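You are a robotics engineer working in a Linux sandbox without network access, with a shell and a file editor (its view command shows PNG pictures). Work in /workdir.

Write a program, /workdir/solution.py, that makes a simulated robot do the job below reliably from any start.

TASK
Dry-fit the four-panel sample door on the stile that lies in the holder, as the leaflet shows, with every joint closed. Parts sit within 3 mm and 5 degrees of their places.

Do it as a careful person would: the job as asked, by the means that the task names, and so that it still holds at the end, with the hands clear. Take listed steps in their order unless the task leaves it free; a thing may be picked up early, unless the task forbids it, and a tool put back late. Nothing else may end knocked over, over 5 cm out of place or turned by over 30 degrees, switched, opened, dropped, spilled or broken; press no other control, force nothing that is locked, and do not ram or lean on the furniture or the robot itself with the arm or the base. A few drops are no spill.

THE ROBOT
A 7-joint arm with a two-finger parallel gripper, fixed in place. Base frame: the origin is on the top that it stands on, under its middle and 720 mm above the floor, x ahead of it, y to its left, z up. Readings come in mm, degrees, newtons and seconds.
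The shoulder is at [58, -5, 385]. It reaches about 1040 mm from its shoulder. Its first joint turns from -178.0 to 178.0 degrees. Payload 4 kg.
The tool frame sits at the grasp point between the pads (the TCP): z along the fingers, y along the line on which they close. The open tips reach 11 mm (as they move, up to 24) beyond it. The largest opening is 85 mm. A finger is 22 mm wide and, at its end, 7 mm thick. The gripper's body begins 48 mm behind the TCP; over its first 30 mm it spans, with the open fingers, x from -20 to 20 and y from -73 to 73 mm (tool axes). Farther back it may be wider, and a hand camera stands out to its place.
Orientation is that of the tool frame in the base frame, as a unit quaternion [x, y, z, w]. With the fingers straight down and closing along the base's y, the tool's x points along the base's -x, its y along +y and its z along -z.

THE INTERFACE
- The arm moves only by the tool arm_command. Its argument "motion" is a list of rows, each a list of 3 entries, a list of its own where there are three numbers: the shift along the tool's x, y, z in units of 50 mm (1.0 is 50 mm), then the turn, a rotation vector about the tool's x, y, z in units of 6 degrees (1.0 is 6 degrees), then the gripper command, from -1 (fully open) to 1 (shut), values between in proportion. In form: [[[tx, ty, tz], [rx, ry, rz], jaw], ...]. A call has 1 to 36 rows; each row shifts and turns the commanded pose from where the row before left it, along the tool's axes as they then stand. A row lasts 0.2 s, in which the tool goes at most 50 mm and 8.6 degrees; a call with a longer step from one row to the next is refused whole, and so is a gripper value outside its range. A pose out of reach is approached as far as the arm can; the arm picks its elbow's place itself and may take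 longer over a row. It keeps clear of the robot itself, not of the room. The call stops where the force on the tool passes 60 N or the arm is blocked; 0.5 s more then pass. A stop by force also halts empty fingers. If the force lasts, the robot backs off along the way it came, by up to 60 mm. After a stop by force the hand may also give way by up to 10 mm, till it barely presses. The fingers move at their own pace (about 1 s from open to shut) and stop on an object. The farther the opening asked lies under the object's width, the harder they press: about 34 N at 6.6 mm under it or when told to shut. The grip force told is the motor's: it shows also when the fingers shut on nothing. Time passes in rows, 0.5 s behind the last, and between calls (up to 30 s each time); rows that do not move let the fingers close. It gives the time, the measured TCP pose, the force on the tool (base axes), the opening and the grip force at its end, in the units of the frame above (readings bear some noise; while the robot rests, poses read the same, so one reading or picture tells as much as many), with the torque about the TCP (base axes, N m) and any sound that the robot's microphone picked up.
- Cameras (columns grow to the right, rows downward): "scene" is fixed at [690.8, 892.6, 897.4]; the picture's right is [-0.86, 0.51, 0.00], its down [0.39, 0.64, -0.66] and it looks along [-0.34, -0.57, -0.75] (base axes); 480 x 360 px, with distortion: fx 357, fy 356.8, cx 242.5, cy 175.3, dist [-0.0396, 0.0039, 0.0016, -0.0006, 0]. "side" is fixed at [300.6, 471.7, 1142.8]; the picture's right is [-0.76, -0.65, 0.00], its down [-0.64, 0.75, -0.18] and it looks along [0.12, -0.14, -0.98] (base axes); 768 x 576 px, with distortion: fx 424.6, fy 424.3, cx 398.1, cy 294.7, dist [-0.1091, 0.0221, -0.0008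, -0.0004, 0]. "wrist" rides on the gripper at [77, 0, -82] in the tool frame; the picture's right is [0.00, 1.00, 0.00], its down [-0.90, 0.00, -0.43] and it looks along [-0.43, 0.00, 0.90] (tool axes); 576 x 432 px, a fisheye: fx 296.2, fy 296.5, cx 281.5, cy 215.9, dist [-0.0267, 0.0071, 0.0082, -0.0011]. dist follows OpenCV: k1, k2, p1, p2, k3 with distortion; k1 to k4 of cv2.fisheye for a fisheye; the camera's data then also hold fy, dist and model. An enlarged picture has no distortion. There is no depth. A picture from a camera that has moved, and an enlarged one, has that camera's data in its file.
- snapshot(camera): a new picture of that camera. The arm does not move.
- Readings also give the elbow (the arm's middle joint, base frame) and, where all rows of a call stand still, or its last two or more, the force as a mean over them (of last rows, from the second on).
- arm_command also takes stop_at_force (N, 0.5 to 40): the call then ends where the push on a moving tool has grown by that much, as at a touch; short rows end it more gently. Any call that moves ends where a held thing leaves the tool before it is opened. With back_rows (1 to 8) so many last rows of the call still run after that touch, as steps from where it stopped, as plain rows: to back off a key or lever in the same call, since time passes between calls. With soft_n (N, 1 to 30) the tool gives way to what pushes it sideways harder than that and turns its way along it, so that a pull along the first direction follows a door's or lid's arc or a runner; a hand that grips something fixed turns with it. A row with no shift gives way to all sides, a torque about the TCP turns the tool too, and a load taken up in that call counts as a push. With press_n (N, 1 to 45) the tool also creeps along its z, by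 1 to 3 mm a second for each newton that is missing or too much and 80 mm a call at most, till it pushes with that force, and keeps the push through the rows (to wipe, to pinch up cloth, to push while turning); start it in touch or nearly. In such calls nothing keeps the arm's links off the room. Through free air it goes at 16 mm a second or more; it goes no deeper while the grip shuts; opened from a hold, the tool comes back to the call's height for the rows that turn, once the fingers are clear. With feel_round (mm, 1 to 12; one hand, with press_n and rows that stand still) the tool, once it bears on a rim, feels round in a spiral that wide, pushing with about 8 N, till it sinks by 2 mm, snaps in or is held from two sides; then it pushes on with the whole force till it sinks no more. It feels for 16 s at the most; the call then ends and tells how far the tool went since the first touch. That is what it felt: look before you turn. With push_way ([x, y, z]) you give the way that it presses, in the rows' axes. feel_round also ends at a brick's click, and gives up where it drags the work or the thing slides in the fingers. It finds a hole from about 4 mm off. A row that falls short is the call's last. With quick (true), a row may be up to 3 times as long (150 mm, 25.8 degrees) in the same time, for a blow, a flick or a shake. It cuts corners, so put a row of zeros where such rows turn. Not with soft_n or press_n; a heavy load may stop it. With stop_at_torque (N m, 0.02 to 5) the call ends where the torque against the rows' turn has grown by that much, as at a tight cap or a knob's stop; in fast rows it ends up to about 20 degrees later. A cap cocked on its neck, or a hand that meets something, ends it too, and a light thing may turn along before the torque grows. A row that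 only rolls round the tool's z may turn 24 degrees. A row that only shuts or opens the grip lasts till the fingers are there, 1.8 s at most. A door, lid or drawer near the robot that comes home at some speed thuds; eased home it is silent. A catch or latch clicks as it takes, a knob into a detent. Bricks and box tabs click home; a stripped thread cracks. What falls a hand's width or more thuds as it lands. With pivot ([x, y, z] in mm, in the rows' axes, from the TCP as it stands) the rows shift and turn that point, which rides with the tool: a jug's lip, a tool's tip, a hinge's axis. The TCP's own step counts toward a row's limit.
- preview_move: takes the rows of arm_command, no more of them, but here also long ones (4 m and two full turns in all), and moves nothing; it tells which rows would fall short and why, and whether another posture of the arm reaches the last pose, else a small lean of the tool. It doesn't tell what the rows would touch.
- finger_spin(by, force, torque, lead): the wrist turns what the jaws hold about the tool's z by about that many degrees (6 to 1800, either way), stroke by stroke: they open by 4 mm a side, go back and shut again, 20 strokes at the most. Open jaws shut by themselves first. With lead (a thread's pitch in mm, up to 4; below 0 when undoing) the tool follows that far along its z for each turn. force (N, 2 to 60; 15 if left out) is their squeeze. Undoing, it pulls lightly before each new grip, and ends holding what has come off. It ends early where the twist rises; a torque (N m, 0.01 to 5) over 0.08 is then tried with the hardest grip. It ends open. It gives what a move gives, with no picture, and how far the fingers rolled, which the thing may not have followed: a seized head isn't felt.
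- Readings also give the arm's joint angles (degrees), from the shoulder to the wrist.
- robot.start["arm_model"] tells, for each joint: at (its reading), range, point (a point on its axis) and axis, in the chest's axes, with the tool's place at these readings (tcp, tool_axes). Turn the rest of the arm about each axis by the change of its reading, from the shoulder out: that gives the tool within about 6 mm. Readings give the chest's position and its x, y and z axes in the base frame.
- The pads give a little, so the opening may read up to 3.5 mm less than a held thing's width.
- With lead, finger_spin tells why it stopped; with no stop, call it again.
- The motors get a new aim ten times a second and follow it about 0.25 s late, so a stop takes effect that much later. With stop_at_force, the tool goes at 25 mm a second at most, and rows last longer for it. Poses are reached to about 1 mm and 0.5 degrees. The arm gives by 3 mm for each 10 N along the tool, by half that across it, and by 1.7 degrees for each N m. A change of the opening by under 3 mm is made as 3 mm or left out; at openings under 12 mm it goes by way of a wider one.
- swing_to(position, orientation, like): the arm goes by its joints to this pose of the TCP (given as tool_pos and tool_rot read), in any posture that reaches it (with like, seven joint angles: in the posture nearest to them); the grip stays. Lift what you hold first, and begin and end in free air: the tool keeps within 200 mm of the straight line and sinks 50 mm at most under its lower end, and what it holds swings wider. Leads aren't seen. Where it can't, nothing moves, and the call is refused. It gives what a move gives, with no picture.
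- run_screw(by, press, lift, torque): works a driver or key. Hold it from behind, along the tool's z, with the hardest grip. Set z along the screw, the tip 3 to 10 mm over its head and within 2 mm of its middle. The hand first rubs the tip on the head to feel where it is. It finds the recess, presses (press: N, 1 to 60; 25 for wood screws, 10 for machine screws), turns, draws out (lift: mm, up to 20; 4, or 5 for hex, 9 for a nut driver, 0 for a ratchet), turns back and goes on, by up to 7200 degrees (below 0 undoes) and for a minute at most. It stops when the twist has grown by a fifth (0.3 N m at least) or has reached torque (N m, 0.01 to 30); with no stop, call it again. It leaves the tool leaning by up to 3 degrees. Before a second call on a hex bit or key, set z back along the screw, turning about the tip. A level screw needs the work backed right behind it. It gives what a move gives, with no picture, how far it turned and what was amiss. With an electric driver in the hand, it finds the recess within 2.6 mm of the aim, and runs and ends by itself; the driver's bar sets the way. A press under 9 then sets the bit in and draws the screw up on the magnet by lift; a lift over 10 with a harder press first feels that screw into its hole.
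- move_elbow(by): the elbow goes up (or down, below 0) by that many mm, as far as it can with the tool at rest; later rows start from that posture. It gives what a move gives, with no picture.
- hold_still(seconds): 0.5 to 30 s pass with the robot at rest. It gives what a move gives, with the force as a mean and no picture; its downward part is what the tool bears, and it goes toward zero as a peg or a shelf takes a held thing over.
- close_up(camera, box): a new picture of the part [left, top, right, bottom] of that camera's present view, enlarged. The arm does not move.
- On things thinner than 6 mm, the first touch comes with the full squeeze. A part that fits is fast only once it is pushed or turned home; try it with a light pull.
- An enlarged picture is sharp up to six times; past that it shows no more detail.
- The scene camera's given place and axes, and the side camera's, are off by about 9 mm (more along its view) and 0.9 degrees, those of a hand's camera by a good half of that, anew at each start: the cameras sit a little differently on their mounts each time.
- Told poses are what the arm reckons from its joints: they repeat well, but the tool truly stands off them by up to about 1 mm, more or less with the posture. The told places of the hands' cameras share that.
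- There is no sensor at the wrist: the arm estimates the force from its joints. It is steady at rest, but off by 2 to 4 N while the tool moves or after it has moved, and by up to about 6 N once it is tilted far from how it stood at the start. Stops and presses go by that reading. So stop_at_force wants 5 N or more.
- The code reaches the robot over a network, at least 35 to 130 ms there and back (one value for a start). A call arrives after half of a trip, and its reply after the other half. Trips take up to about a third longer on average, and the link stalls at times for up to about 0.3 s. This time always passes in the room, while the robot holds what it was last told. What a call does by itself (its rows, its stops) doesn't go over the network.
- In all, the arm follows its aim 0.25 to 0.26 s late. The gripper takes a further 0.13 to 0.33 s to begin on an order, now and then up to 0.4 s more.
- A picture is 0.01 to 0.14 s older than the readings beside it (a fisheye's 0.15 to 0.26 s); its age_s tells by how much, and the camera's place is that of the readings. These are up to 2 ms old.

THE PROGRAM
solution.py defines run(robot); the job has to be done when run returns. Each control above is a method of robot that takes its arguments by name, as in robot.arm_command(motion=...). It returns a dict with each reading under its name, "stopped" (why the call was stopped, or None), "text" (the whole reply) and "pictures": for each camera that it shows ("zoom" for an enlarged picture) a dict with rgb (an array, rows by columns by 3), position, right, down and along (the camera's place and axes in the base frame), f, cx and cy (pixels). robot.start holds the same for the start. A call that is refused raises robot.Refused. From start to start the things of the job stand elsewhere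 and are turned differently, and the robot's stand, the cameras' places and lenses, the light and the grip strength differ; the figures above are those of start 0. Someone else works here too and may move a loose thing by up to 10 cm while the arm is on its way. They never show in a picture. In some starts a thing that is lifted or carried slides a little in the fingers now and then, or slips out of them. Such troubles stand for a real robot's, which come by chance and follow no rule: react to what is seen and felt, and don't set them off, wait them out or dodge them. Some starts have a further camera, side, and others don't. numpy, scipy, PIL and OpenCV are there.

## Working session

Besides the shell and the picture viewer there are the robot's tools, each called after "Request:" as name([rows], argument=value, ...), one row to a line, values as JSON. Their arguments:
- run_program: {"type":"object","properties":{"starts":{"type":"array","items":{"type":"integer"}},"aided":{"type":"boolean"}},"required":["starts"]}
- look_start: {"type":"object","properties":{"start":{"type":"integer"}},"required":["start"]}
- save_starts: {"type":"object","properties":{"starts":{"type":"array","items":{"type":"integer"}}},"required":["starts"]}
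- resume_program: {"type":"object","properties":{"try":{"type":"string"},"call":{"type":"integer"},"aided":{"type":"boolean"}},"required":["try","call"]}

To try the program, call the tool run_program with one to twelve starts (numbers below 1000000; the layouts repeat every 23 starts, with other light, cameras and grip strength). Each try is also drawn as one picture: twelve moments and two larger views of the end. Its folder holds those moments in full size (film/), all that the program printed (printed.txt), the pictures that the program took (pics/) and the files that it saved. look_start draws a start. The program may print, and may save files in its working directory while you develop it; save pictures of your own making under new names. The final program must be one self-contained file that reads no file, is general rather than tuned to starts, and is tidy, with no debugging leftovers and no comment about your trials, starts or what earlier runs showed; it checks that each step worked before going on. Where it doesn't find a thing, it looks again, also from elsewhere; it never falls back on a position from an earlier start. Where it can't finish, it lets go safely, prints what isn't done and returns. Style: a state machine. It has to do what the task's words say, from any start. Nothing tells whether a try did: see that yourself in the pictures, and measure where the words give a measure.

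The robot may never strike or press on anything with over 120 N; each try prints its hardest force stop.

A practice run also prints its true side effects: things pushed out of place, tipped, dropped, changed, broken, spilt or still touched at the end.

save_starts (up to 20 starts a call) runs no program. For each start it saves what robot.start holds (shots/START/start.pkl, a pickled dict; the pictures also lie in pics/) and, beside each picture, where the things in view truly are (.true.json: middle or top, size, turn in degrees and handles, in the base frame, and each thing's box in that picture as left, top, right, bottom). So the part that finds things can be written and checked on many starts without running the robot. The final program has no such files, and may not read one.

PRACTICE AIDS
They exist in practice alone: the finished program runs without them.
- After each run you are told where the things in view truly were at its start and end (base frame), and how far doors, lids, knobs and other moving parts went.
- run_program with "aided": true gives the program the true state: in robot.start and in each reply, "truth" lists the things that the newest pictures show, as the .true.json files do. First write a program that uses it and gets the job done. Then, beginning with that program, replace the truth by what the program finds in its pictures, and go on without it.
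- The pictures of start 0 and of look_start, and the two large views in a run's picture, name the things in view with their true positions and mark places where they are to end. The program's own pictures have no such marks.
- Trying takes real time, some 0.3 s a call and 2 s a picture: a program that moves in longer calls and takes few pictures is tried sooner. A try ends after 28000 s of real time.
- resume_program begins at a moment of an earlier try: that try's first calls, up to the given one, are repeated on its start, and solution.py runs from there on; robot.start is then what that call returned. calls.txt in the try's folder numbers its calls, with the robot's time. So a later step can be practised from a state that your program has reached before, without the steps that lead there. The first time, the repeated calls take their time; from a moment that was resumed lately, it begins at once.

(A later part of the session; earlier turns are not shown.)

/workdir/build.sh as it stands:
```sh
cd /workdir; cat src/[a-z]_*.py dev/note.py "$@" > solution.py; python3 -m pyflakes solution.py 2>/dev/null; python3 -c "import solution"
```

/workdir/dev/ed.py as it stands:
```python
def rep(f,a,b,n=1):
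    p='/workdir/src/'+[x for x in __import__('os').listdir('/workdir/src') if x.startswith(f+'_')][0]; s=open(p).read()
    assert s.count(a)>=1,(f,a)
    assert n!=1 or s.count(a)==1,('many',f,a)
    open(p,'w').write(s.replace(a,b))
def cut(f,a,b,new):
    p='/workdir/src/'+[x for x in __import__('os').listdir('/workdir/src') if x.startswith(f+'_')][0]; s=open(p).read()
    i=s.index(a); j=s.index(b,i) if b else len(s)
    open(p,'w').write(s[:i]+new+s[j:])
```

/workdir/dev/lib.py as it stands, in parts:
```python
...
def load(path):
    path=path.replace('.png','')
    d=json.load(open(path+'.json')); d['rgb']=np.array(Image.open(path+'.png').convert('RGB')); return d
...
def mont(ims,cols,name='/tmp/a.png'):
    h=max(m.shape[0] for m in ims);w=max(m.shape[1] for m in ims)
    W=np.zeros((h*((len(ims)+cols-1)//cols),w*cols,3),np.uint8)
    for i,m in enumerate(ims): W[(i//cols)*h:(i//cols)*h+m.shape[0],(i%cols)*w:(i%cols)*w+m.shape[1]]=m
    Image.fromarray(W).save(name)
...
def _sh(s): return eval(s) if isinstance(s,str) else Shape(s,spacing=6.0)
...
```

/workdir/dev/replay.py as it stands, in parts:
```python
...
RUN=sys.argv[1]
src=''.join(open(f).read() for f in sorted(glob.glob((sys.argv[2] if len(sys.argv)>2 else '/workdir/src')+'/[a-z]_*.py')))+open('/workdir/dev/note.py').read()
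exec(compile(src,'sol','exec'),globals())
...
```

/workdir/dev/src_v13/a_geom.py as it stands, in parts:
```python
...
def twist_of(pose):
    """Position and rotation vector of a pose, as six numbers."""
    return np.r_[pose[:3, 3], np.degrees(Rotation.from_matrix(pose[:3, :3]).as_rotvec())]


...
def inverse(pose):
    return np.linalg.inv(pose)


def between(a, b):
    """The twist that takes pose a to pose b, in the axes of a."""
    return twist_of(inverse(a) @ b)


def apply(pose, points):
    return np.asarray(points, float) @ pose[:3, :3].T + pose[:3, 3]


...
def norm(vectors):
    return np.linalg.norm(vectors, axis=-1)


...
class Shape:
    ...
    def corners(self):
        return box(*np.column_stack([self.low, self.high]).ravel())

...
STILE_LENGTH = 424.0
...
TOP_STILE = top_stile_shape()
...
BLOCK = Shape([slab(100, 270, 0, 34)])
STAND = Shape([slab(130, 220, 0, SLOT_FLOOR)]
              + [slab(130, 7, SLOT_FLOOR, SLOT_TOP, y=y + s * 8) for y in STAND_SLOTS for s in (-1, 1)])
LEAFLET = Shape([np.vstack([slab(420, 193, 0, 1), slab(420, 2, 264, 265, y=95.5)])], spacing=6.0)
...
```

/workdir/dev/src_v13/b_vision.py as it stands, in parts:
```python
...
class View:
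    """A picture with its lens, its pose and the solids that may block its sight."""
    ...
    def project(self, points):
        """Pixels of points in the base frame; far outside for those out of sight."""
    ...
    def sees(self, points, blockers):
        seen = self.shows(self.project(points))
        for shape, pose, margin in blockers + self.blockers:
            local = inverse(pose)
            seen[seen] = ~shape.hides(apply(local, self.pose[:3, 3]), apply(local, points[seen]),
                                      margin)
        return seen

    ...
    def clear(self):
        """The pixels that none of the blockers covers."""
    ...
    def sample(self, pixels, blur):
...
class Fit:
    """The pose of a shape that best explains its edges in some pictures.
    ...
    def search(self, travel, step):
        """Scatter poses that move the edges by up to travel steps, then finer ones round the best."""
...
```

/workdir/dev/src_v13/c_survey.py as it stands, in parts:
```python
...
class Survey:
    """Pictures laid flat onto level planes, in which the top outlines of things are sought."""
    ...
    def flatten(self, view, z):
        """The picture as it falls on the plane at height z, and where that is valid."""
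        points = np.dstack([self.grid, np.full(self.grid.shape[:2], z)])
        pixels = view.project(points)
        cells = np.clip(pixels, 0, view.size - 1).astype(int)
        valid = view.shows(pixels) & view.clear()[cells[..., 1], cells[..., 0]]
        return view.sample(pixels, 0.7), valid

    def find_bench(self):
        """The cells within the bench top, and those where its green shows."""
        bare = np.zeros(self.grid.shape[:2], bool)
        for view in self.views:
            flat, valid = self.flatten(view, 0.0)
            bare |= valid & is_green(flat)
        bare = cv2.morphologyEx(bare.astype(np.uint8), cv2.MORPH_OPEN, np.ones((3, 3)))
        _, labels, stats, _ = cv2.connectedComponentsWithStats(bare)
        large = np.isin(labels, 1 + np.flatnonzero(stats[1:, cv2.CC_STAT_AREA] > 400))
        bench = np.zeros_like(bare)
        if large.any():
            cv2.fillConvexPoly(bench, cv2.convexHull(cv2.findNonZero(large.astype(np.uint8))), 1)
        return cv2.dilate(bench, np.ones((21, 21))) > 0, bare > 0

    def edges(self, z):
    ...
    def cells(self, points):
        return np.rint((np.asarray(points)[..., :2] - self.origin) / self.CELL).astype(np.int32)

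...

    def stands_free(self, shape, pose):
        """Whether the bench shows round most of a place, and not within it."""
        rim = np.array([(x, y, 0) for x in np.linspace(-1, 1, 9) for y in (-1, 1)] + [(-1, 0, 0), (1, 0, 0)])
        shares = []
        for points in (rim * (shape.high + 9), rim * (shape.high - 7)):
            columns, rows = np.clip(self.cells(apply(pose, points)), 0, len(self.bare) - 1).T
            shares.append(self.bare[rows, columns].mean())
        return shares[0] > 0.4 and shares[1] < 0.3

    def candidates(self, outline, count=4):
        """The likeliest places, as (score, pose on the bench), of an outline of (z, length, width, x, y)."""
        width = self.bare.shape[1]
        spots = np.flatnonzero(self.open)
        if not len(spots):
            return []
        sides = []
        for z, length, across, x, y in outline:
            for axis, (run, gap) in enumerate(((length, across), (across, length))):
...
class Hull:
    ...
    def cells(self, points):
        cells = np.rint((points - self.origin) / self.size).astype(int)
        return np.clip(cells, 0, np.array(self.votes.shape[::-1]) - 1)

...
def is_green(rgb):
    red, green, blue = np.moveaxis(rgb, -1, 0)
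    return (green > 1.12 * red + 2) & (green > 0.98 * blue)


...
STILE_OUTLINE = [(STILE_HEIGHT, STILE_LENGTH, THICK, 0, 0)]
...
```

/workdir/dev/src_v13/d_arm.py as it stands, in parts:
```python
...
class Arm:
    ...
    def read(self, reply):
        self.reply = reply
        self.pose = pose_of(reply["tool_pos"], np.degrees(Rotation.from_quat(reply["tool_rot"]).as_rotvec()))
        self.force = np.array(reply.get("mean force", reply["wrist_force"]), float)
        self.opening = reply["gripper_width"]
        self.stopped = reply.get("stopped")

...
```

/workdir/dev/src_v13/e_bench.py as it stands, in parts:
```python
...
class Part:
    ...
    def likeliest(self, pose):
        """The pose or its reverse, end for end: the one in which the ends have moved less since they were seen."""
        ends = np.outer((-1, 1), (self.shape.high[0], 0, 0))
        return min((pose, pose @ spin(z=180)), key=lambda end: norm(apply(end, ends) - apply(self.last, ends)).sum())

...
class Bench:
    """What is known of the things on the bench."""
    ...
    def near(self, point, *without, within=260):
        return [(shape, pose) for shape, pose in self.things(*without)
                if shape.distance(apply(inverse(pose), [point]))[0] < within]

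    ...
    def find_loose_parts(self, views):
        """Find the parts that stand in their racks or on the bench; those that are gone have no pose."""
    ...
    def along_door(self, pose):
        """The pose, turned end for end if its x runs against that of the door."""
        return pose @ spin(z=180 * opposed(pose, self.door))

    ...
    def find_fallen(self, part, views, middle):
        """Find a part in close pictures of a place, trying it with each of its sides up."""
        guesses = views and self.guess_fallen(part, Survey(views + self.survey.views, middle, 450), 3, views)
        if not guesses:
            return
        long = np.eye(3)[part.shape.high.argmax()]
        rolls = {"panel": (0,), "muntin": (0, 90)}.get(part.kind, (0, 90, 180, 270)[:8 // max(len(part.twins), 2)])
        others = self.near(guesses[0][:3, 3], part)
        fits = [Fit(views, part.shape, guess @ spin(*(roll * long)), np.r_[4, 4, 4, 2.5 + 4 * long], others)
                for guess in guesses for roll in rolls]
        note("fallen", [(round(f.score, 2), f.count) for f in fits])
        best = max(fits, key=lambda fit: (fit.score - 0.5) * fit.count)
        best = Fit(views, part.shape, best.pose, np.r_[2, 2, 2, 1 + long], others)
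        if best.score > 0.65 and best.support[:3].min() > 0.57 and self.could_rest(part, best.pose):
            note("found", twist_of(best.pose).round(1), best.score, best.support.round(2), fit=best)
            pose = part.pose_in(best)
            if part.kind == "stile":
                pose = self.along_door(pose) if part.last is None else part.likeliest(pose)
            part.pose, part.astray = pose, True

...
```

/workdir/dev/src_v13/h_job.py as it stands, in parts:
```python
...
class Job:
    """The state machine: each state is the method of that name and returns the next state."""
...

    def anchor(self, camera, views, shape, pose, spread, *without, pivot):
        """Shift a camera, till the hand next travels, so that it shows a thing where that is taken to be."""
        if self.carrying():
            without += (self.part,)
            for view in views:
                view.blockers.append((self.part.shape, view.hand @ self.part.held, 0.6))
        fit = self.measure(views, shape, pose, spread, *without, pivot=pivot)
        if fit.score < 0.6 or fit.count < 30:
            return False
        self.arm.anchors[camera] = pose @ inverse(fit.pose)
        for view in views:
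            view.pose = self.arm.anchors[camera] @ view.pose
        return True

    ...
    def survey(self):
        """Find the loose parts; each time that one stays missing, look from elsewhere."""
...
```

```bash
cd /workdir && cat dev/lib.py | head -60; ls runs/071_start191/job*.pkl | head -3; ls runs/*/job013.pkl runs/*/job01[0-9].pkl 2>/dev/null | cut -d/ -f2 | sort -u | tr '\n' ' '; nproc; grep -n "def is_green" -A12 src/*.py; grep -n "_OUTLINE =" src/*.py
```

```text
import sys,json,glob,os,time,pickle
import numpy as np, cv2
from PIL import Image
np.set_printoptions(precision=2,suppress=True,linewidth=170)
for f in sorted(glob.glob('/workdir/src/[a-z]_*.py')): exec(compile(open(f).read(),f,'exec'),globals())
def load(path):
    path=path.replace('.png','')
    d=json.load(open(path+'.json')); d['rgb']=np.array(Image.open(path+'.png').convert('RGB')); return d
def draw(view,items,name=None,scale=1):
    im=cv2.resize(view.rgb.astype(np.uint8),None,fx=scale,fy=scale,interpolation=cv2.INTER_CUBIC)
    for k,(shape,pose) in enumerate(items):
        p=Probe(view,shape,pose,[o for j,o in enumerate(items) if j!=k],4)
        if not len(p.index): continue
        off,w=p.match(np.zeros(6),1.0)
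        for uv,ww in zip(p.pixels,w):
            cv2.circle(im,tuple(np.rint((uv+.5)*scale-.5).astype(int)),1,(0,0,255) if ww>0.2 else (255,0,0),-1)
    if name: Image.fromarray(im).save(name)
    return im
def mont(ims,cols,name='/tmp/a.png'):
    h=max(m.shape[0] for m in ims);w=max(m.shape[1] for m in ims)
    W=np.zeros((h*((len(ims)+cols-1)//cols),w*cols,3),np.uint8)
    for i,m in enumerate(ims): W[(i//cols)*h:(i//cols)*h+m.shape[0],(i%cols)*w:(i%cols)*w+m.shape[1]]=m
    Image.fromarray(W).save(name)
def lines(view,shape,pose,others=()):
    p=Probe(view,shape,pose,others,9); off,w=p.match(np.zeros(6),4.0)
    for l in np.unique(shape.lines[p.index]):
        m=(shape.lines[p.index]==l)&(w>0.25)
        if m.sum()<2: continue
        P=shape.points[p.index][m]; t=shape.tangents[p.index][m][0]; s=p.slopes[m,:3].mean(0)
        print('  pt',P.mean(0),'t',t.argmax(),'n',m.sum(),'px %.2f'%np.median(off[m]),'slope',s,'mm',np.where(np.abs(s)>0.4*np.abs(s).max(),np.median(off[m])/np.where(np.abs(s)>1e-6,s,1),np.nan),'w %.2f'%w[m].mean())
def note(*a): print(*a)
def _sh(s): return eval(s) if isinstance(s,str) else Shape(s,spacing=6.0)
def loadfit(run,n):
    d=pickle.load(open(glob.glob('/workdir/runs/%s*/fit%03d.pkl'%(run,n))[0],'rb'))
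    vs=[]
    for x in d['views']:
        v=View.__new__(View); v.__dict__.update(x); v.rgb=cv2.imdecode(x['jpg'],1).astype(np.float32); v.blurred={}; v.unblocked=None
        v.blockers=[(_sh(s),p,m) for s,p,m in x['blockers']]; vs.append(v)
    d['views']=vs; d['shape']=_sh(d['shape']); d['others']=[(_sh(s),p) for s,p in d['others']]
    B=d['basis']; d['spread']=np.diag(B).copy()
    K=np.degrees(B[:3,3:])/np.maximum(d['spread'][3:],1e-9); d['pivot']=np.array([K[2,1],K[0,2],K[1,0]])
    return d
def refit(d,**k):
    a=dict(views=d['views'],shape=d['shape'],guess=d['guess'],spread=d['spread'],others=d['others'],pivot=d['pivot']); a.update(k); return Fit(**a)
def drawfit(d,pose=None):
    ims=[]
    for view in d['views']:
        im=view.rgb.astype(np.uint8).copy()
        p=Probe(view,d['shape'],d['pose'] if pose is None else pose,d['others'],4)
        if len(p.index):
            off,w=p.match(np.zeros(6),1.0)
            for uv,ww in zip(p.pixels,w): cv2.circle(im,tuple(np.rint(uv).astype(int)),1,(0,0,255) if ww>0.2 else (255,0,0),-1)
        ims.append(im)
    return ims
runs/071_start191/job013.pkl
runs/071_start191/job014.pkl
runs/071_start191/job015.pkl
024_start10 024_start11 024_start3 024_start6 024_start7 024_start8 024_start9 025_start1 025_start2 025_start4 025_start5 027_start24 027_start25 027_start27 027_start28 028_start24 028_start25 028_start27 028_start29 029_start25 029_start27 029_start29 029_start30 031_start29 031_start30 031_start31 031_start32 032_start25 032_start28 032_start30 032_start33 033_start23 033_start26 033_start27 033_start34 034_start23 034_start24 034_start25 034_start27 034_start29 034_start31 035_start23 035_start24 035_start26 035_start31 035_start33 035_start48 035_start50 035_start52 036_start0 036_start1 036_start2 036_start3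 036_start4 036_start5 036_start6 036_start9 037_start0 037_start10 037_start2 037_start4 037_start7 037_start9 038_start1 038_start11 038_start5 038_start8 041_start22 041_start45 043_start22 043_start68 043_start91 046_start116 046_start120 054_start11 054_start116 054_start120 054_start125 054_start22 056_start127 056_start134 059_start0 059_start11 059_start116 059_start125 059_start127 059_start134 059_start138 059_start140 059_start141 059_start142 059_start146 059_start147 060_start148 060_start149 060_start150 060_start151 060_start152 060_start153 060_start154 060_start155 060_start156 060_start157 060_start158 060_start159 067_start116 067_start12 067_start127 067_start134 067_start173 067_start24 067_start33 067_start35 068_start104 068_start116 068_start127 068_start173 068_start64 068_start77 068_start81 068_start93 071_start191 071_start193 2
src/c_survey.py:277:def is_green(rgb):
src/c_survey.py-278-    red, green, blue = np.moveaxis(rgb, -1, 0)
src/c_survey.py-279-    return (green > 1.12 * red + 2) & (green > 0.98 * blue)
src/c_survey.py-280-
src/c_survey.py-281-
src/c_survey.py-282-HOLDER_OUTLINE = ([(STILE_TOP, STILE_LENGTH, THICK, 0, 0), (12, 470, 100, 0, 0)]
src/c_survey.py-283-                  + [(36, 22, 67, s * 224, 0) for s in (-1, 1)]
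src/c_survey.py-284-                  + [(36, 89, 67, s * 145.5, 0) for s in (-1, 1)])
src/c_survey.py-285-STILE_OUTLINE = [(STILE_HEIGHT, STILE_LENGTH, THICK, 0, 0)]
src/c_survey.py-286-MUNTIN_OUTLINE = {bay: [(MUNTIN_HEIGHT, width - 2, THICK, 0, 0)] for bay, width in BAY_WIDTH.items()}
src/c_survey.py-287-BLOCK_OUTLINE = [(34, 100, 270, 0, 0)]
src/c_survey.py-288-STAND_OUTLINE = [(SLOT_FLOOR, 130, 220, 0, 0)] + [(SLOT_TOP, 130, 23, 0, y) for y in STAND_SLOTS]
src/c_survey.py:282:HOLDER_OUTLINE = ([(STILE_TOP, STILE_LENGTH, THICK, 0, 0), (12, 470, 100, 0, 0)]
src/c_survey.py:285:STILE_OUTLINE = [(STILE_HEIGHT, STILE_LENGTH, THICK, 0, 0)]
src/c_survey.py:286:MUNTIN_OUTLINE = {bay: [(MUNTIN_HEIGHT, width - 2, THICK, 0, 0)] for bay, width in BAY_WIDTH.items()}
src/c_survey.py:287:BLOCK_OUTLINE = [(34, 100, 270, 0, 0)]
src/c_survey.py:288:STAND_OUTLINE = [(SLOT_FLOOR, 130, 220, 0, 0)] + [(SLOT_TOP, 130, 23, 0, y) for y in STAND_SLOTS]
```

```bash
cd /workdir && cat > dev/t100.py <<'E'
exec(open('/workdir/dev/lib.py').read())
import re
def note(*a,**k): pass
def loadjob(run):
    n=int(re.search(r'^survey #(\d+)',open('/workdir/runs/%s/log.txt'%run).read(),re.M).group(1))
    d=pickle.load(open('/workdir/runs/%s/job%03d.pkl'%(run,n),'rb')); vs=[]
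    for x in d['views']:
        v=View.__new__(View); v.__dict__.update(x); v.rgb=cv2.imdecode(x['jpg'],1).astype(np.float32); v.blurred={}; v.unblocked=None
        v.blockers=[(_sh(s),p,m) for s,p,m in x['blockers']]; vs.append(v)
    b=Bench(); b.door=d['door']; return b,vs
if __name__=='__main__':
  ims=[]
  for run in sys.argv[1:]:
    b,vs=loadjob(run)
    orig=Survey.candidates; got={}
    def cand(s,o,c=4):
        r=orig(s,o,c); got[id(o)]=r; return r
    Survey.candidates=cand; b.find_loose_parts(vs); Survey.candidates=orig
    s=b.survey
    for sc,p in got[id(STILE_OUTLINE)]: print(round(sc,2),twist_of(p)[[0,1,5]].round(),s.stands_free(TOP_STILE,p))
    tot=sum(s.flatten(v,0.)[0]*s.flatten(v,0.)[1][...,None] for v in vs); c=sum(s.flatten(v,0.)[1]*1. for v in vs)
    im=(tot/np.maximum(c,1)[...,None]).astype(np.uint8).copy(); m=np.dstack([s.bench*120,s.bare*200,s.open*200]).astype(np.uint8)
    for p in b.parts:
        if p.pose is not None:
            for i in (im,m): cv2.polylines(i,[cv2.convexHull(s.cells(apply(p.pose,p.shape.corners())))],True,(255,0,0),1)
    ims+=[im,m]
  mont(ims,2)
E
python3 dev/t100.py 071_start191 071_start193
```

```text
0.58 [ 388. -144.   47.] False
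0.36 [691. 480. 134.] True
0.35 [ 406. -168.   34.] False
0.34 [394. -93.  68.] False
0.34 [ 397. -156.   39.] False
0.33 [910. 225.  44.] False
0.33 [ 376. -135.   49.] False
0.33 [ 418. -183.   32.] False
0.32 [ 340. -147.   27.] False
0.32 [ 400. -108.   66.] False
0.32 [ 322. -129.   27.] False
0.32 [211. -87.  45.] False
0.62 [363. 267.  94.] False
0.42 [318. 255. 108.] False
0.4 [342. 264. 102.] False
0.36 [321. 237. 108.] False
0.36 [378. 273. 101.] False
0.36 [-168.  372.  173.] False
0.35 [339. 249. 106.] False
0.35 [354. 255. 106.] False
0.35 [111. 531.  92.] False
0.34 [360. 312.  94.] False
0.33 [144. 876. 179.] True
0.33 [390. 291.  96.] False
```

View /tmp/a.png

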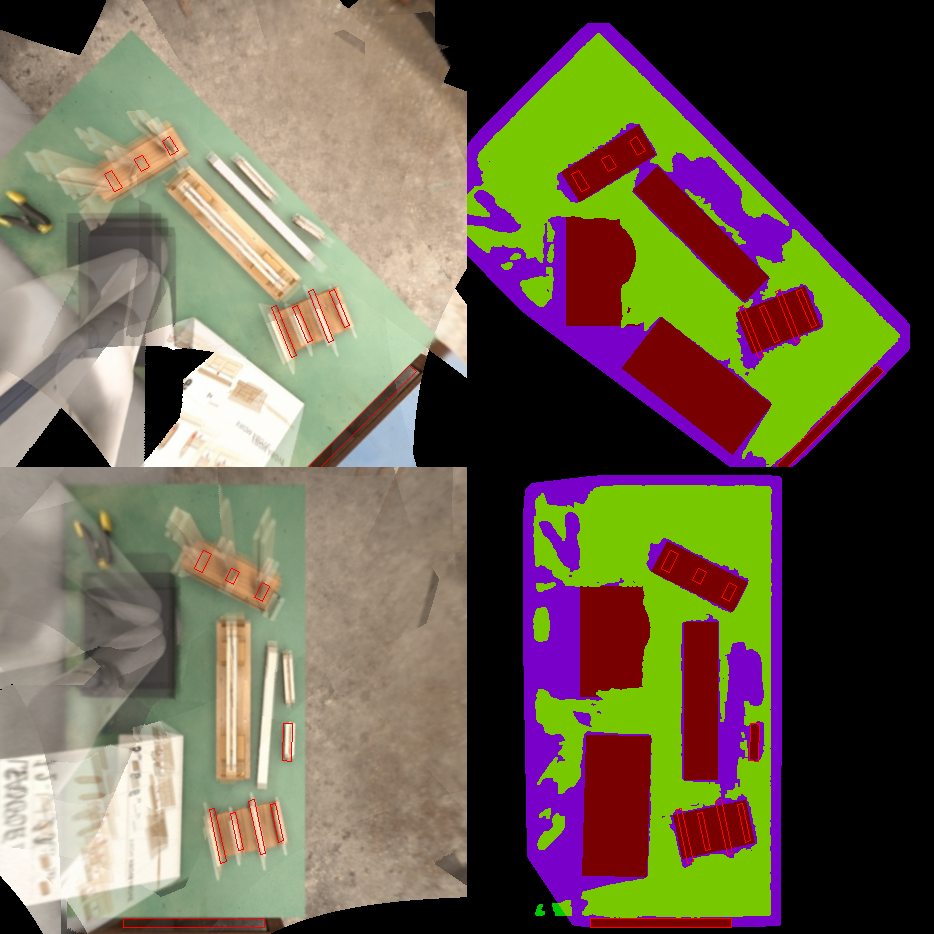

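```bash
cd /workdir && grep -n 'is_green\|\.bare\|\.bench\b' src/c_survey.py src/e_bench.py | cut -c1-150; sed -n 238,281p src/c_survey.py; cat > dev/t101.py <<'E'
exec(open('/workdir/dev/t100.py').read().split("if __name__")[0])
runs={}
for f in sorted(glob.glob('/workdir/runs/*/job*.pkl')):
    r=f.split('/')[3]; runs[int(r.split('start')[1])]=r
out=[]
for s,r in sorted(runs.items()):
    try: b,vs=loadjob(r)
    except Exception as e: continue
    ratios=[];wood=[]
    for v in vs:
        rgb=cv2.GaussianBlur(v.rgb,(0,0),0.7)[v.clear()]; g=is_green(rgb); ratios.append(rgb[g][:,1]/np.maximum(rgb[g][:,0],1))
        p=apply(b.door,[(x,y,20) for x in range(-200,200,10) for y in (-8,8)]); p=p[v.sees(p,[])]
        if len(p): c=v.sample(v.project(p),0.7); wood.append(c[:,1]/c[:,0])
    q=np.percentile(np.concatenate(ratios),(5,50,95)); w=np.percentile(np.concatenate(wood),(50,95))
    out.append((q[1],r,q,w))
for _,r,q,w in sorted(out,key=lambda x:x[0]): print(r,q,w)
E
python3 dev/t101.py | awk 'NR<=14 || NR%6==0'
```

```text
src/c_survey.py:19:        self.bench, self.bare = self.find_bench()
src/c_survey.py:20:        self.open = self.bench & ~self.bare
src/c_survey.py:35:            bare |= valid & is_green(flat)
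src/c_survey.py:69:        covered = np.zeros(self.bare.shape, np.uint8)
src/c_survey.py:86:            columns, rows = np.clip(self.cells(apply(pose, points)), 0, len(self.bare) - 1).T
src/c_survey.py:87:            shares.append(self.bare[rows, columns].mean())
src/c_survey.py:92:        width = self.bare.shape[1]
src/c_survey.py:169:        self.votes = np.zeros((self.LAYERS, *survey.bare.shape), np.float32)
src/c_survey.py:189:        votes = (self.votes * self.survey.bench).ravel()
src/c_survey.py:241:        flats.append((np.clip(bins, 0, 19).astype(int) @ (400, 20, 1), valid & is_green(flat)))
src/c_survey.py:258:        white = cv2.morphologyEx(white, cv2.MORPH_CLOSE, np.ones((13, 13))) & ~is_green(view.rgb)
src/c_survey.py:262:    cloud = np.column_stack([random.choice(survey.grid[survey.bench], 3000), random.uniform(0, 360, 3000)])
src/c_survey.py:277:def is_green(rgb):
src/e_bench.py:270:        self.level = survey.bare | survey.cover([(p.shape, p.pose) for p in flat if p.pose is not None], margin=4)
src/e_bench.py:382:        return self.survey.bench[rows, columns].all()
        bins = np.dstack([flat.mean(2) / 16, (red - green + 30) / 5, (red - blue + 30) / 8])
        zone = np.select([~valid, survey.cover(parts, view), survey.cover(parts, view, 2),
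                          survey.cover(others, view, 3), survey.cover(racks, view, 2)], [0, 1, 0, 0, 2], 3)
        flats.append((np.clip(bins, 0, 19).astype(int) @ (400, 20, 1), valid & is_green(flat)))
        zones.append(zone)
    colours, green = map(np.array, zip(*flats))
    zones = np.array(zones)
    shares = np.array([np.bincount(colours[(zones == zone) & ~green], minlength=8000) for zone in range(4)])
    shares = gaussian_filter((shares / (shares.sum(1, keepdims=True) + 1)).reshape(4, 20, 20, 20), (0, 1, 0.7, 0.7))
    shares = shares.reshape(4, -1)
    pale = np.clip(3 * shares[1] / (shares[1] + shares + 1e-4) - 1.2, 0, 1)
    return np.where(green, -2, pale[zones, colours] * (zones >= 2)).astype(np.float32)


def find_leaflet(survey):
    """The pose of the leaflet in which its face covers the most white, and the least else, in the pictures."""
    random, maps = np.random.default_rng(0), []
    for view in survey.views:
        white = (view.rgb.min(2) > 0.82 * np.percentile(view.rgb.min(2), 99.5)).astype(np.uint8)
        white = cv2.morphologyEx(white, cv2.MORPH_OPEN, np.ones((3, 3)))
        white = cv2.morphologyEx(white, cv2.MORPH_CLOSE, np.ones((13, 13))) & ~is_green(view.rgb)
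        maps.append(np.pad(view.clear() * (2.0 * white - 1), 1))
    across, up = random.uniform(-1, 1, (2, 150))
    face = np.column_stack([across, up, (1 + up) / 2]) * LEAFLET.high
    cloud = np.column_stack([random.choice(survey.grid[survey.bench], 3000), random.uniform(0, 360, 3000)])
    for size, keep in ((30, 60), (15, 20), (7, 5), (3, 1), (0, 1)):
        turns = Rotation.from_euler("z", cloud[:, 2:], degrees=True)
        points = np.einsum("nij,pj->npi", turns.as_matrix(), face) + (cloud * (1, 1, 0))[:, None]
        normals, scores = turns.apply((0, -LEAFLET.high[2], 2 * LEAFLET.high[1])), 0
        for view, votes in zip(survey.views, maps):
            rays = view.pose[:3, 3] - points
            area = np.maximum((rays * normals[:, None]).sum(2), 0) / norm(rays) ** 3
            pixels = np.clip(view.project(points) + 1, 0, view.size + 1).astype(int)
            scores = scores + (area * votes[pixels[..., 1], pixels[..., 0]]).sum(1)
        best = cloud[np.argsort(-scores)[:keep]]
        cloud = np.resize(best, (600, 3)) + size * random.normal(size=(600, 3)) * (1, 1, 0.3)
    return Fit(survey.views, LEAFLET, shift(*best[0, :2]) @ spin(z=best[0, 2]), (12, 12, 0.5, 0.1, 0.1, 4)).pose


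def is_green(rgb):
    red, green, blue = np.moveaxis(rgb, -1, 0)
    return (green > 1.12 * red + 2) & (green > 0.98 * blue)


071_start191 [1.14 1.18 1.25] [0.98 1.  ]
071_start193 [1.15 1.2  1.26] [0.96 0.99]
068_start81 [1.15 1.21 1.28] [0.99 1.  ]
038_start5 [1.16 1.21 1.29] [0.99 1.  ]
032_start30 [1.15 1.22 1.28] [1. 1.]
060_start151 [1.16 1.22 1.29] [0.95 0.97]
054_start22 [1.15 1.22 1.3 ] [0.99 1.  ]
060_start154 [1.16 1.23 1.3 ] [0.92 0.95]
068_start104 [1.16 1.23 1.3 ] [0.99 1.  ]
059_start142 [1.16 1.23 1.31] [0.92 1.  ]
043_start68 [1.15 1.23 1.31] [1. 1.]
035_start26 [1.17 1.24 1.31] [0.96 0.98]
060_start150 [1.17 1.25 1.33] [0.99 1.  ]
059_start141 [1.17 1.25 1.32] [0.97 1.  ]
067_start12 [1.17 1.26 1.34] [0.97 0.99]
037_start7 [1.18 1.27 1.35] [0.98 1.  ]
037_start2 [1.17 1.28 1.36] [1.   1.01]
032_start28 [1.18 1.28 1.36] [0.99 1.  ]
059_start11 [1.19 1.29 1.38] [0.98 1.  ]
036_start6 [1.19 1.3  1.38] [0.99 1.  ]
060_start149 [1.2  1.31 1.39] [0.97 0.99]
059_start138 [1.2  1.33 1.41] [1.02 1.04]
```

```bash
cd /workdir && cat > dev/t102.py <<'E'
exec(open('/workdir/dev/t100.py').read().split("if __name__")[0])
runs={}
for f in sorted(glob.glob('/workdir/runs/*/job*.pkl')):
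    r=f.split('/')[3]; runs[int(r.split('start')[1])]=r
out={}
for s,r in sorted(runs.items()):
    try: b,vs=loadjob(r)
    except Exception as e: continue
    b.find_loose_parts(vs)
    out[r]=dict(door=b.door,parts=[(p.name,p.pose) for p in b.parts],fix={k:b.fixtures.get(v) for k,v in dict(block=BLOCK,stand=STAND,leaf=LEAFLET).items()},bench=b.survey.bench.sum(),bare=b.survey.bare.sum())
pickle.dump(out,open(sys.argv[1],'wb')); print(len(out))
E
(OMP_NUM_THREADS=1 python3 dev/t102.py /tmp/old.pkl > /tmp/old.txt 2>&1 &) ; sleep 8
python3 - <<'E'
exec(open('/workdir/dev/ed.py').read())
rep('c','''        self.bench, self.bare = self.find_bench()
''','''        self.top, self.bare = self.find_bench()
        self.bench = cv2.dilate(self.top, np.ones((21, 21))) > 0       # the top with a margin round it
''')
rep('c','''        bench = np.zeros_like(bare)
        if large.any():
            cv2.fillConvexPoly(bench, cv2.convexHull(cv2.findNonZero(large.astype(np.uint8))), 1)
        return cv2.dilate(bench, np.ones((21, 21))) > 0, bare > 0
''','''        top = np.zeros_like(bare)
        if large.any():
            cv2.fillConvexPoly(top, cv2.convexHull(cv2.findNonZero(large.astype(np.uint8))), 1)
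        return top, bare > 0
''')
cut('c','    def stands_free','    def candidates','''    def stands_free(self, shape, pose):
        """Whether a place lies on the bench top, and that shows round most of it but not within it."""
        def share(cells, margin):
            columns, rows = np.clip(self.cells(apply(pose, rim * (shape.high + margin))), 0, len(cells) - 1).T
            return cells[rows, columns].mean()

        rim = np.array([(x, y, 0) for x in np.linspace(-1, 1, 9) for y in (-1, 1)] + [(-1, 0, 0), (1, 0, 0)])
        return share(self.top, -7) > 0.7 and share(self.bare, 9) > 0.4 and share(self.bare, -7) < 0.3

''')
rep('c','''def is_green(rgb):
    red, green, blue = np.moveaxis(rgb, -1, 0)
    return (green > 1.12 * red + 2) & (green > 0.98 * blue)
''','''def is_green(rgb):
    """Where a picture has the colour of the bench top; in warm light, less green is asked for."""
    red, green, blue = np.moveaxis(rgb, -1, 0)
    greenness = (green > 0.98 * blue) * (green - 2) / np.maximum(red, 1)
    typical = np.median(np.append(greenness[greenness > 1.12], 1.3))
    return greenness > min(1.12, 0.91 * typical)
''')
rep('e','''                pose = self.along_door(pose) if part.last is None else part.likeliest(pose)
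''','''                seen_nearby = part.last is not None and norm((part.last - pose)[:2, 3]) < STILE_LENGTH * 0.7
                pose = part.likeliest(pose) if seen_nearby else self.along_door(pose)
''')
E
sed -n 160,166p src/h_job.py
time OMP_NUM_THREADS=1 timeout 560 python3 dev/t102.py /tmp/new.pkl; cat /tmp/old.txt
```

```text
    def measure(self, views, shape, guess, spread, *without, pivot=(0, 0, 0)):
        """Fit a shape among the other things."""
        fit = Fit(views, shape, guess, spread, self.bench.near(apply(guess, pivot), *without), pivot)
        note("   fit", between(guess, fit.pose).round(2), "sup", fit.support.round(2), "seen", fit.seen.round(),
             "score", round(fit.score, 2), fit=fit)
        return fit

64
real	9m20.014s
user	9m7.601s
sys	0m2.763s
```

```bash
cd /workdir && cat /tmp/old.txt; ls -la /tmp/old.pkl /tmp/new.pkl; pgrep -fa t102
```

```text
64
-rw-r--r-- 1 agent agent 165658 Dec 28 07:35 /tmp/old.pkl
ls: cannot access '/tmp/new.pkl': No such file or directory
```

```bash
cd /workdir && sed -i 's/^for s,r in sorted(runs.items()):/for s,r in sorted(runs.items())[int(sys.argv[2])::2]:/' dev/t102.py && (OMP_NUM_THREADS=1 python3 dev/t102.py /tmp/new0.pkl 0 & OMP_NUM_THREADS=1 python3 dev/t102.py /tmp/new1.pkl 1; wait) && cat > dev/t103.py <<'E'
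exec(open('/workdir/dev/lib.py').read())
old=pickle.load(open('/tmp/old.pkl','rb')); new={**pickle.load(open('/tmp/new0.pkl','rb')),**pickle.load(open('/tmp/new1.pkl','rb'))}
miss=[0,0]
for r in old:
    o,n=old[r],new[r]; d=inverse(o['door']); s=''
    f=lambda p: None if p is None else twist_of(d@p)[[0,1,5]].round().tolist()
    for (name,a),(_,b) in zip(o['parts']+list(o['fix'].items()),n['parts']+list(n['fix'].items())):
        miss[0]+=a is None; miss[1]+=b is None
        if (a is None)!=(b is None) or (a is not None and norm((a-b)[:3,3])>(15 if name=='leaf' else 3)): s+='\n    %s: %s -> %s'%(name,f(a),f(b))
        elif b is None: s+='\n    %s: missing in both'%name
    if s or abs(n['bench']/o['bench']-1)>0.05: print(r,'bench %.2f bare %.2f'%(n['bench']/o['bench'],n['bare']/o['bare']),s)
print(len(old),'missing old/new',miss)
E
python3 dev/t103.py
```

```text
32
32
068_start81 bench 1.01 bare 1.06 
    top stile (step 6): None -> [-76.0, -95.0, -3.0]
068_start104 bench 1.00 bare 1.03 
    top stile (step 6): [665.0, 117.0, 90.0] -> [-97.0, -93.0, -3.0]
060_start149 bench 1.00 bare 1.00 
    long panel (step 3): missing in both
071_start191 bench 1.02 bare 1.12 
    short muntin (step 4): None -> [146.0, -170.0, -10.0]
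    long muntin (step 4): None -> [-73.0, -160.0, 2.0]
    top stile (step 6): [666.0, 118.0, 90.0] -> [4.0, -111.0, 0.0]
071_start193 bench 1.03 bare 1.14 
    long muntin (step 4): None -> [-66.0, -159.0, -3.0]
    top stile (step 6): [666.0, 120.0, 90.0] -> [49.0, -97.0, 4.0]
64 missing old/new [5, 1]
```

```bash
cd /workdir && python3 - <<'E'
exec(open('/workdir/dev/ed.py').read())
cut('h','        fit = Fit(views, shape, guess, spread, self.bench.near(apply(guess, pivot), *without), pivot)','    def anchor','''        return Fit(views, shape, guess, spread, self.bench.near(apply(guess, pivot), *without), pivot)

''')
open('/workdir/dev/note.py','a').write('''
_measure=Job.measure
def _m(self,views,shape,guess,*a,**k):
    fit=_measure(self,views,shape,guess,*a,**k)
    note("   fit", between(guess, fit.pose).round(2), "sup", fit.support.round(2), "seen", fit.seen.round(), "score", round(fit.score, 2), fit=fit)
    return fit
Job.measure=_m
''')
E
sh build.sh; df -h /workdir | tail -1
```

```text
/dev/vda        252G   21G   61G  26% /
```

Request:
run_program(starts=[191,193,199,197,198,104], aided=false)

```text
start 191: the program ran to its end; ended at 991 s after 545 calls; force stops 0; side effects: none; picture: runs/072_start191/film.png
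truly, at the start (base frame, mm): door stile middle [388.0, -142.0, 20.0], turned 45.0 degrees; wide door rail middle [-54.0, -225.0, 104.0], turned 59.0 degrees; lock rail middle [117.0, -330.0, 104.0], turned 59.0 degrees; narrow door rail middle [31.0, -278.0, 104.0], turned 59.0 degrees; short raised panel middle [624.0, 156.0, 47.0], turned 68.0 degrees; short raised panel middle [513.0, 202.0, 47.0], turned 68.0 degrees; short muntin middle [530.0, -84.0, 15.0], turned 35.0 degrees; long raised panel middle [569.0, 179.0, 47.0], turned 68.0 degrees; long raised panel middle [458.0, 224.0, 47.0], turned 68.0 degrees; long muntin middle [369.0, -231.0, 15.0], turned 47.0 degrees; door stile middle [308.0, -67.0, 32.0], turned 45.0 degrees
truly, at the end (base frame, mm): door stile middle [308.0, -67.0, 212.0], turned 45.0 degrees; wide door rail middle [188.0, -187.0, 122.0], turned 45.0 degrees; lock rail middle [298.0, -78.0, 122.0], turned 45.0 degrees; narrow door rail middle [435.0, 60.0, 122.0], turned 45.0 degrees; short raised panel middle [244.0, -131.0, 164.0], turned -135.0 degrees; short raised panel middle [245.0, -130.0, 79.0], turned 45.0 degrees; short muntin middle [244.0, -131.0, 122.0], turned 45.0 degrees; long raised panel middle [368.0, -7.0, 164.0], turned 45.0 degrees; long raised panel middle [368.0, -7.0, 79.0], turned 45.0 degrees; long muntin middle [368.0, -7.0, 122.0], turned -135.0 degrees; door stile middle [308.0, -67.0, 32.0], turned 45.0 degrees
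CARRY: the arm stopped short: stopped in row 14: the held thing left the tool; the commanded pose is now the measured one
The door is fitted, with every joint closed.

start 193: the program ran to its end; ended at 1019 s after 543 calls; force stops 0; side effects: none; picture: runs/072_start193/film.png
truly, at the start (base frame, mm): door stile middle [363.0, 268.0, 20.0], turned 94.0 degrees; wide door rail middle [171.0, -198.0, 104.0], turned 117.0 degrees; lock rail middle [350.0, -107.0, 104.0], turned 117.0 degrees; narrow door rail middle [261.0, -153.0, 104.0], turned 117.0 degrees; short raised panel middle [394.0, 585.0, 47.0], turned 78.0 degrees; short raised panel middle [277.0, 611.0, 47.0], turned 78.0 degrees; short muntin middle [427.0, 344.0, 15.0], turned 92.0 degrees; long raised panel middle [335.0, 598.0, 47.0], turned 78.0 degrees; long raised panel middle [218.0, 623.0, 47.0], turned 78.0 degrees; long muntin middle [424.0, 153.0, 15.0], turned 86.0 degrees; door stile middle [265.0, 220.0, 32.0], turned 90.0 degrees; leaflet middle [14.0, 532.0, 133.0], turned 91.0 degrees; panel stand middle [306.0, 604.0, 10.0], turned 78.0 degrees
truly, at the end (base frame, mm): door stile middle [265.0, 220.0, 212.0], turned 90.0 degrees; wide door rail middle [265.0, 50.0, 122.0], turned 90.0 degrees; lock rail middle [265.0, 205.0, 122.0], turned 90.0 degrees; narrow door rail middle [265.0, 401.0, 122.0], turned 90.0 degrees; short raised panel middle [265.0, 129.0, 164.0], turned -90.0 degrees; short raised panel middle [265.0, 130.0, 79.0], turned -90.0 degrees; short muntin middle [265.0, 131.0, 122.0], turned 90.0 degrees; long raised panel middle [265.0, 305.0, 164.0], turned 90.0 degrees; long raised panel middle [265.0, 306.0, 79.0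], turned -90.0 degrees; long muntin middle [265.0, 304.0, 122.0], turned 90.0 degrees; door stile middle [265.0, 220.0, 32.0], turned 90.0 degrees
The door is fitted, with every joint closed.

start 199: the program ran to its end; ended at 1209 s after 673 calls; force stops 0; side effects: none; picture: runs/072_start199/film.png
truly, at the start (base frame, mm): door stile middle [354.0, 298.0, 20.0], turned 91.0 degrees; wide door rail middle [167.0, -73.0, 104.0], turned 83.0 degrees; lock rail middle [366.0, -96.0, 104.0], turned 83.0 degrees; narrow door rail middle [266.0, -84.0, 104.0], turned 83.0 degrees; short raised panel middle [392.0, 653.0, 47.0], turned 92.0 degrees; short raised panel middle [272.0, 649.0, 47.0], turned 92.0 degrees; short muntin middle [425.0, 358.0, 15.0], turned 81.0 degrees; long raised panel middle [332.0, 651.0, 47.0], turned 92.0 degrees; long raised panel middle [212.0, 647.0, 47.0], turned 92.0 degrees; long muntin middle [425.0, 194.0, 15.0], turned 98.0 degrees; door stile middle [265.0, 270.0, 32.0], turned 90.0 degrees; panel stand middle [302.0, 650.0, 10.0], turned 92.0 degrees
truly, at the end (base frame, mm): door stile middle [266.0, 271.0, 212.0], turned 90.0 degrees; wide door rail middle [265.0, 101.0, 122.0], turned 90.0 degrees; lock rail middle [265.0, 256.0, 122.0], turned 90.0 degrees; narrow door rail middle [265.0, 451.0, 122.0], turned 90.0 degrees; short raised panel middle [265.0, 181.0, 79.0], turned -90.0 degrees; short raised panel middle [265.0, 181.0, 164.0], turned -90.0 degrees; short muntin middle [265.0, 180.0, 122.0], turned 90.0 degrees; long raised panel middle [265.0, 356.0, 79.0], turned -90.0 degrees; long raised panel middle [265.0, 356.0, 164.0], turned 90.0 degrees; long muntin middle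 [265.0, 357.0, 122.0], turned 90.0 degrees; door stile middle [265.0, 271.0, 32.0], turned 90.0 degrees
GRASP: the arm stopped short: stopped in row 8: the held thing left the tool; the commanded pose is now the measured one
CARRY: the arm stopped short: stopped in row 5: the held thing left the tool; the commanded pose is now the measured one
The door is fitted, with every joint closed.

start 197: the program ran to its end; ended at 908 s after 498 calls; force stops 0; side effects: none; picture: runs/072_start197/film.png
truly, at the start (base frame, mm): door stile middle [377.0, 279.0, 20.0], turned 91.0 degrees; wide door rail middle [210.0, -42.0, 104.0], turned 58.0 degrees; lock rail middle [380.0, -149.0, 104.0], turned 58.0 degrees; narrow door rail middle [295.0, -96.0, 104.0], turned 58.0 degrees; short raised panel middle [349.0, 687.0, 47.0], turned 120.0 degrees; short raised panel middle [245.0, 627.0, 47.0], turned 120.0 degrees; short muntin middle [441.0, 361.0, 15.0], turned 82.0 degrees; long raised panel middle [297.0, 657.0, 47.0], turned 120.0 degrees; long raised panel middle [194.0, 597.0, 47.0], turned 120.0 degrees; long muntin middle [434.0, 178.0, 15.0], turned 96.0 degrees; door stile middle [265.0, 270.0, 32.0], turned 90.0 degrees; rail block middle [295.0, -96.0, 17.0], turned 58.0 degrees
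truly, at the end (base frame, mm): door stile middle [265.0, 271.0, 212.0], turned 90.0 degrees; wide door rail middle [265.0, 101.0, 122.0], turned 90.0 degrees; lock rail middle [265.0, 256.0, 122.0], turned 90.0 degrees; narrow door rail middle [265.0, 451.0, 122.0], turned 90.0 degrees; short raised panel middle [266.0, 181.0, 164.0], turned -90.0 degrees; short raised panel middle [265.0, 181.0, 79.0], turned -90.0 degrees; short muntin middle [266.0, 181.0, 122.0], turned 90.0 degrees; long raised panel middle [265.0, 355.0, 164.0], turned -90.0 degrees; long raised panel middle [265.0, 356.0, 79.0], turned -90.0 degrees; long muntin middle [265.0, 356.0, 122.0], turned 90.0 degrees; door stile middle [265.0, 270.0, 32.0], turned 90.0 degrees
The door is fitted, with every joint closed.

start 198: the program ran to its end; ended at 1066 s after 555 calls; force stops 0; side effects: none; picture: runs/072_start198/film.png
truly, at the start (base frame, mm): door stile middle [358.0, 236.0, 20.0], turned 88.0 degrees; wide door rail middle [211.0, -116.0, 104.0], turned 107.0 degrees; lock rail middle [402.0, -56.0, 104.0], turned 107.0 degrees; narrow door rail middle [307.0, -86.0, 104.0], turned 107.0 degrees; short raised panel middle [330.0, 613.0, 47.0], turned 60.0 degrees; short raised panel middle [226.0, 673.0, 47.0], turned 60.0 degrees; short muntin middle [443.0, 441.0, 15.0], turned 89.0 degrees; long raised panel middle [278.0, 643.0, 47.0], turned 60.0 degrees; long raised panel middle [174.0, 703.0, 47.0], turned 60.0 degrees; long muntin middle [420.0, 173.0, 15.0], turned 92.0 degrees; door stile middle [265.0, 270.0, 32.0], turned 90.0 degrees; leaflet middle [-34.0, 570.0, 133.0], turned 94.0 degrees; panel stand middle [252.0, 658.0, 10.0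], turned 60.0 degrees
truly, at the end (base frame, mm): door stile middle [265.0, 270.0, 212.0], turned 90.0 degrees; wide door rail middle [265.0, 100.0, 122.0], turned 90.0 degrees; lock rail middle [265.0, 255.0, 122.0], turned 90.0 degrees; narrow door rail middle [265.0, 451.0, 122.0], turned 90.0 degrees; short raised panel middle [265.0, 181.0, 164.0], turned -90.0 degrees; short raised panel middle [265.0, 180.0, 79.0], turned -90.0 degrees; short muntin middle [265.0, 180.0, 122.0], turned 90.0 degrees; long raised panel middle [265.0, 355.0, 164.0], turned 90.0 degrees; long raised panel middle [265.0, 356.0, 79.0], turned -90.0 degrees; long muntin middle [265.0, 356.0, 122.0], turned 90.0 degrees; door stile middle [265.0, 270.0, 32.0], turned 90.0 degrees
GRASP: the arm stopped short: stopped in row 9: the held thing left the tool; the commanded pose is now the measured one
The door is fitted, with every joint closed.

start 104: the program ran to its end; ended at 1104 s after 663 calls; force stops 0; side effects: none; picture: runs/072_start104/film.png
truly, at the start (base frame, mm): door stile middle [360.0, 143.0, 20.0], turned 87.0 degrees; wide door rail middle [152.0, -158.0, 104.0], turned 95.0 degrees; lock rail middle [351.0, -142.0, 104.0], turned 95.0 degrees; narrow door rail middle [252.0, -150.0, 104.0], turned 95.0 degrees; short raised panel middle [359.0, 631.0, 47.0], turned 107.0 degrees; short raised panel middle [244.0, 595.0, 47.0], turned 107.0 degrees; short muntin middle [434.0, 364.0, 15.0], turned 82.0 degrees; long raised panel middle [302.0, 613.0, 47.0], turned 107.0 degrees; long raised panel middle [187.0, 577.0, 47.0], turned 107.0 degrees; long muntin middle [441.0, 165.0, 15.0], turned 92.0 degrees; door stile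 middle [265.0, 220.0, 32.0], turned 90.0 degrees; panel stand middle [273.0, 604.0, 10.0], turned 107.0 degrees
truly, at the end (base frame, mm): door stile middle [266.0, 221.0, 212.0], turned 90.0 degrees; wide door rail middle [266.0, 51.0, 122.0], turned 90.0 degrees; lock rail middle [266.0, 206.0, 122.0], turned 90.0 degrees; narrow door rail middle [265.0, 401.0, 122.0], turned 90.0 degrees; short raised panel middle [266.0, 131.0, 164.0], turned -90.0 degrees; short raised panel middle [265.0, 131.0, 79.0], turned -90.0 degrees; short muntin middle [265.0, 131.0, 122.0], turned 90.0 degrees; long raised panel middle [266.0, 305.0, 164.0], turned 90.0 degrees; long raised panel middle [265.0, 307.0, 79.0], turned 90.0 degrees; long muntin middle [265.0, 307.0, 122.0], turned 90.0 degrees; door stile middle [265.0, 221.0, 32.0], turned 90.0 degrees
The door is fitted, with every joint closed.
```

```bash
cd /workdir && for d in runs/072_*; do echo "#### $d blocked: $(grep -c BLOCKED $d/log.txt) met: $(grep -c ^MET $d/log.txt) crash: $(grep -c CRASH $d/log.txt)"; grep -E '^BLOCKED|^MET|^TROUBLE|^== (SURVEY|PARK|SET_DOWN|RECOVER|MAKE_ROOM|DRAG|HUNT)' $d/log.txt | sed 's/  */ /g; s/\(\.[0-9]\)[0-9]*/\1/g; s/^\(== [^[]*\).*/\1/' | cut -c1-110; done
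```

```text
#### runs/072_start104 blocked: 6 met: 0 crash: 0
== SURVEY 68.3 
BLOCKED at [-0.8 0.0 82.8 0.1 1.9 -0.1] 85.5 [-0.2 -0.2 -0.2]
BLOCKED at [-1.7 0.7 20.9 0.8 -1. 0.2] 24.3 [ 0.1 -0.6 0.2]
BLOCKED at [-0.8 -0.0 24.6 -0.1 0.0 -0.3] 24.3 [ 0.8 -1.8 7.7]
BLOCKED at [-1.5 0.8 20.5 0.9 -1.1 0.2] 24.3 [ 1.0 -0.7 -0.4]
BLOCKED at [-2.3 0.6 19.9 0.6 -1.1 0.0] 24.3 [ 0.7 -0.6 1. ]
BLOCKED at [-0.6 0.4 25.6 -0.3 0.1 -0.2] 24.3 [-0.0 -2.0 9.7]
#### runs/072_start191 blocked: 0 met: 0 crash: 0
== SURVEY 58.4 
TROUBLE Trouble('the arm stopped short: stopped in row 14: the held thing left the tool; the commanded pose is
== RECOVER long muntin (step 4) 558.8 
== SURVEY long muntin (step 4) 566.3 
== HUNT long muntin (step 4) 595.2 
#### runs/072_start193 blocked: 0 met: 0 crash: 0
== SURVEY 70.6 
#### runs/072_start197 blocked: 0 met: 0 crash: 0
== SURVEY 59.9 
#### runs/072_start198 blocked: 1 met: 0 crash: 0
== SURVEY 61.3 
TROUBLE Trouble('the arm stopped short: stopped in row 9: the held thing left the tool; the commanded pose is 
== RECOVER long muntin (step 4) 583.8 
== SURVEY long muntin (step 4) 592.5 
== HUNT long muntin (step 4) 635.4 
BLOCKED at [ 0.6 -0.2 61.9 0.0 -0.6 0.2 ] 63.5 [-0.6 0.1 4.5]
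#### runs/072_start199 blocked: 2 met: 0 crash: 0
== SURVEY 111.2 
== HUNT 138.7 
TROUBLE Trouble('the arm stopped short: stopped in row 8: the held thing left the tool; the commanded pose is 
== RECOVER short muntin (step 4) 550.6 
== SURVEY short muntin (step 4) 559.2 
== HUNT short muntin (step 4) 583.4 
BLOCKED at [ 0.9 0.2 62.2 0.0 0.2 0.2 ] 63.5 [0.1 2.1 4.2]
BLOCKED at [ 2.6 -0.7 62.1 -0.0 -0.3 -0.1 ] 63.5 [-0.4 1.2 5.6]
TROUBLE Trouble('the arm stopped short: stopped in row 5: the held thing left the tool; the commanded pose is 
== RECOVER top stile (step 6) 990.1 
== SURVEY top stile (step 6) 997.4 
== HUNT top stile (step 6) 1027.8 
```

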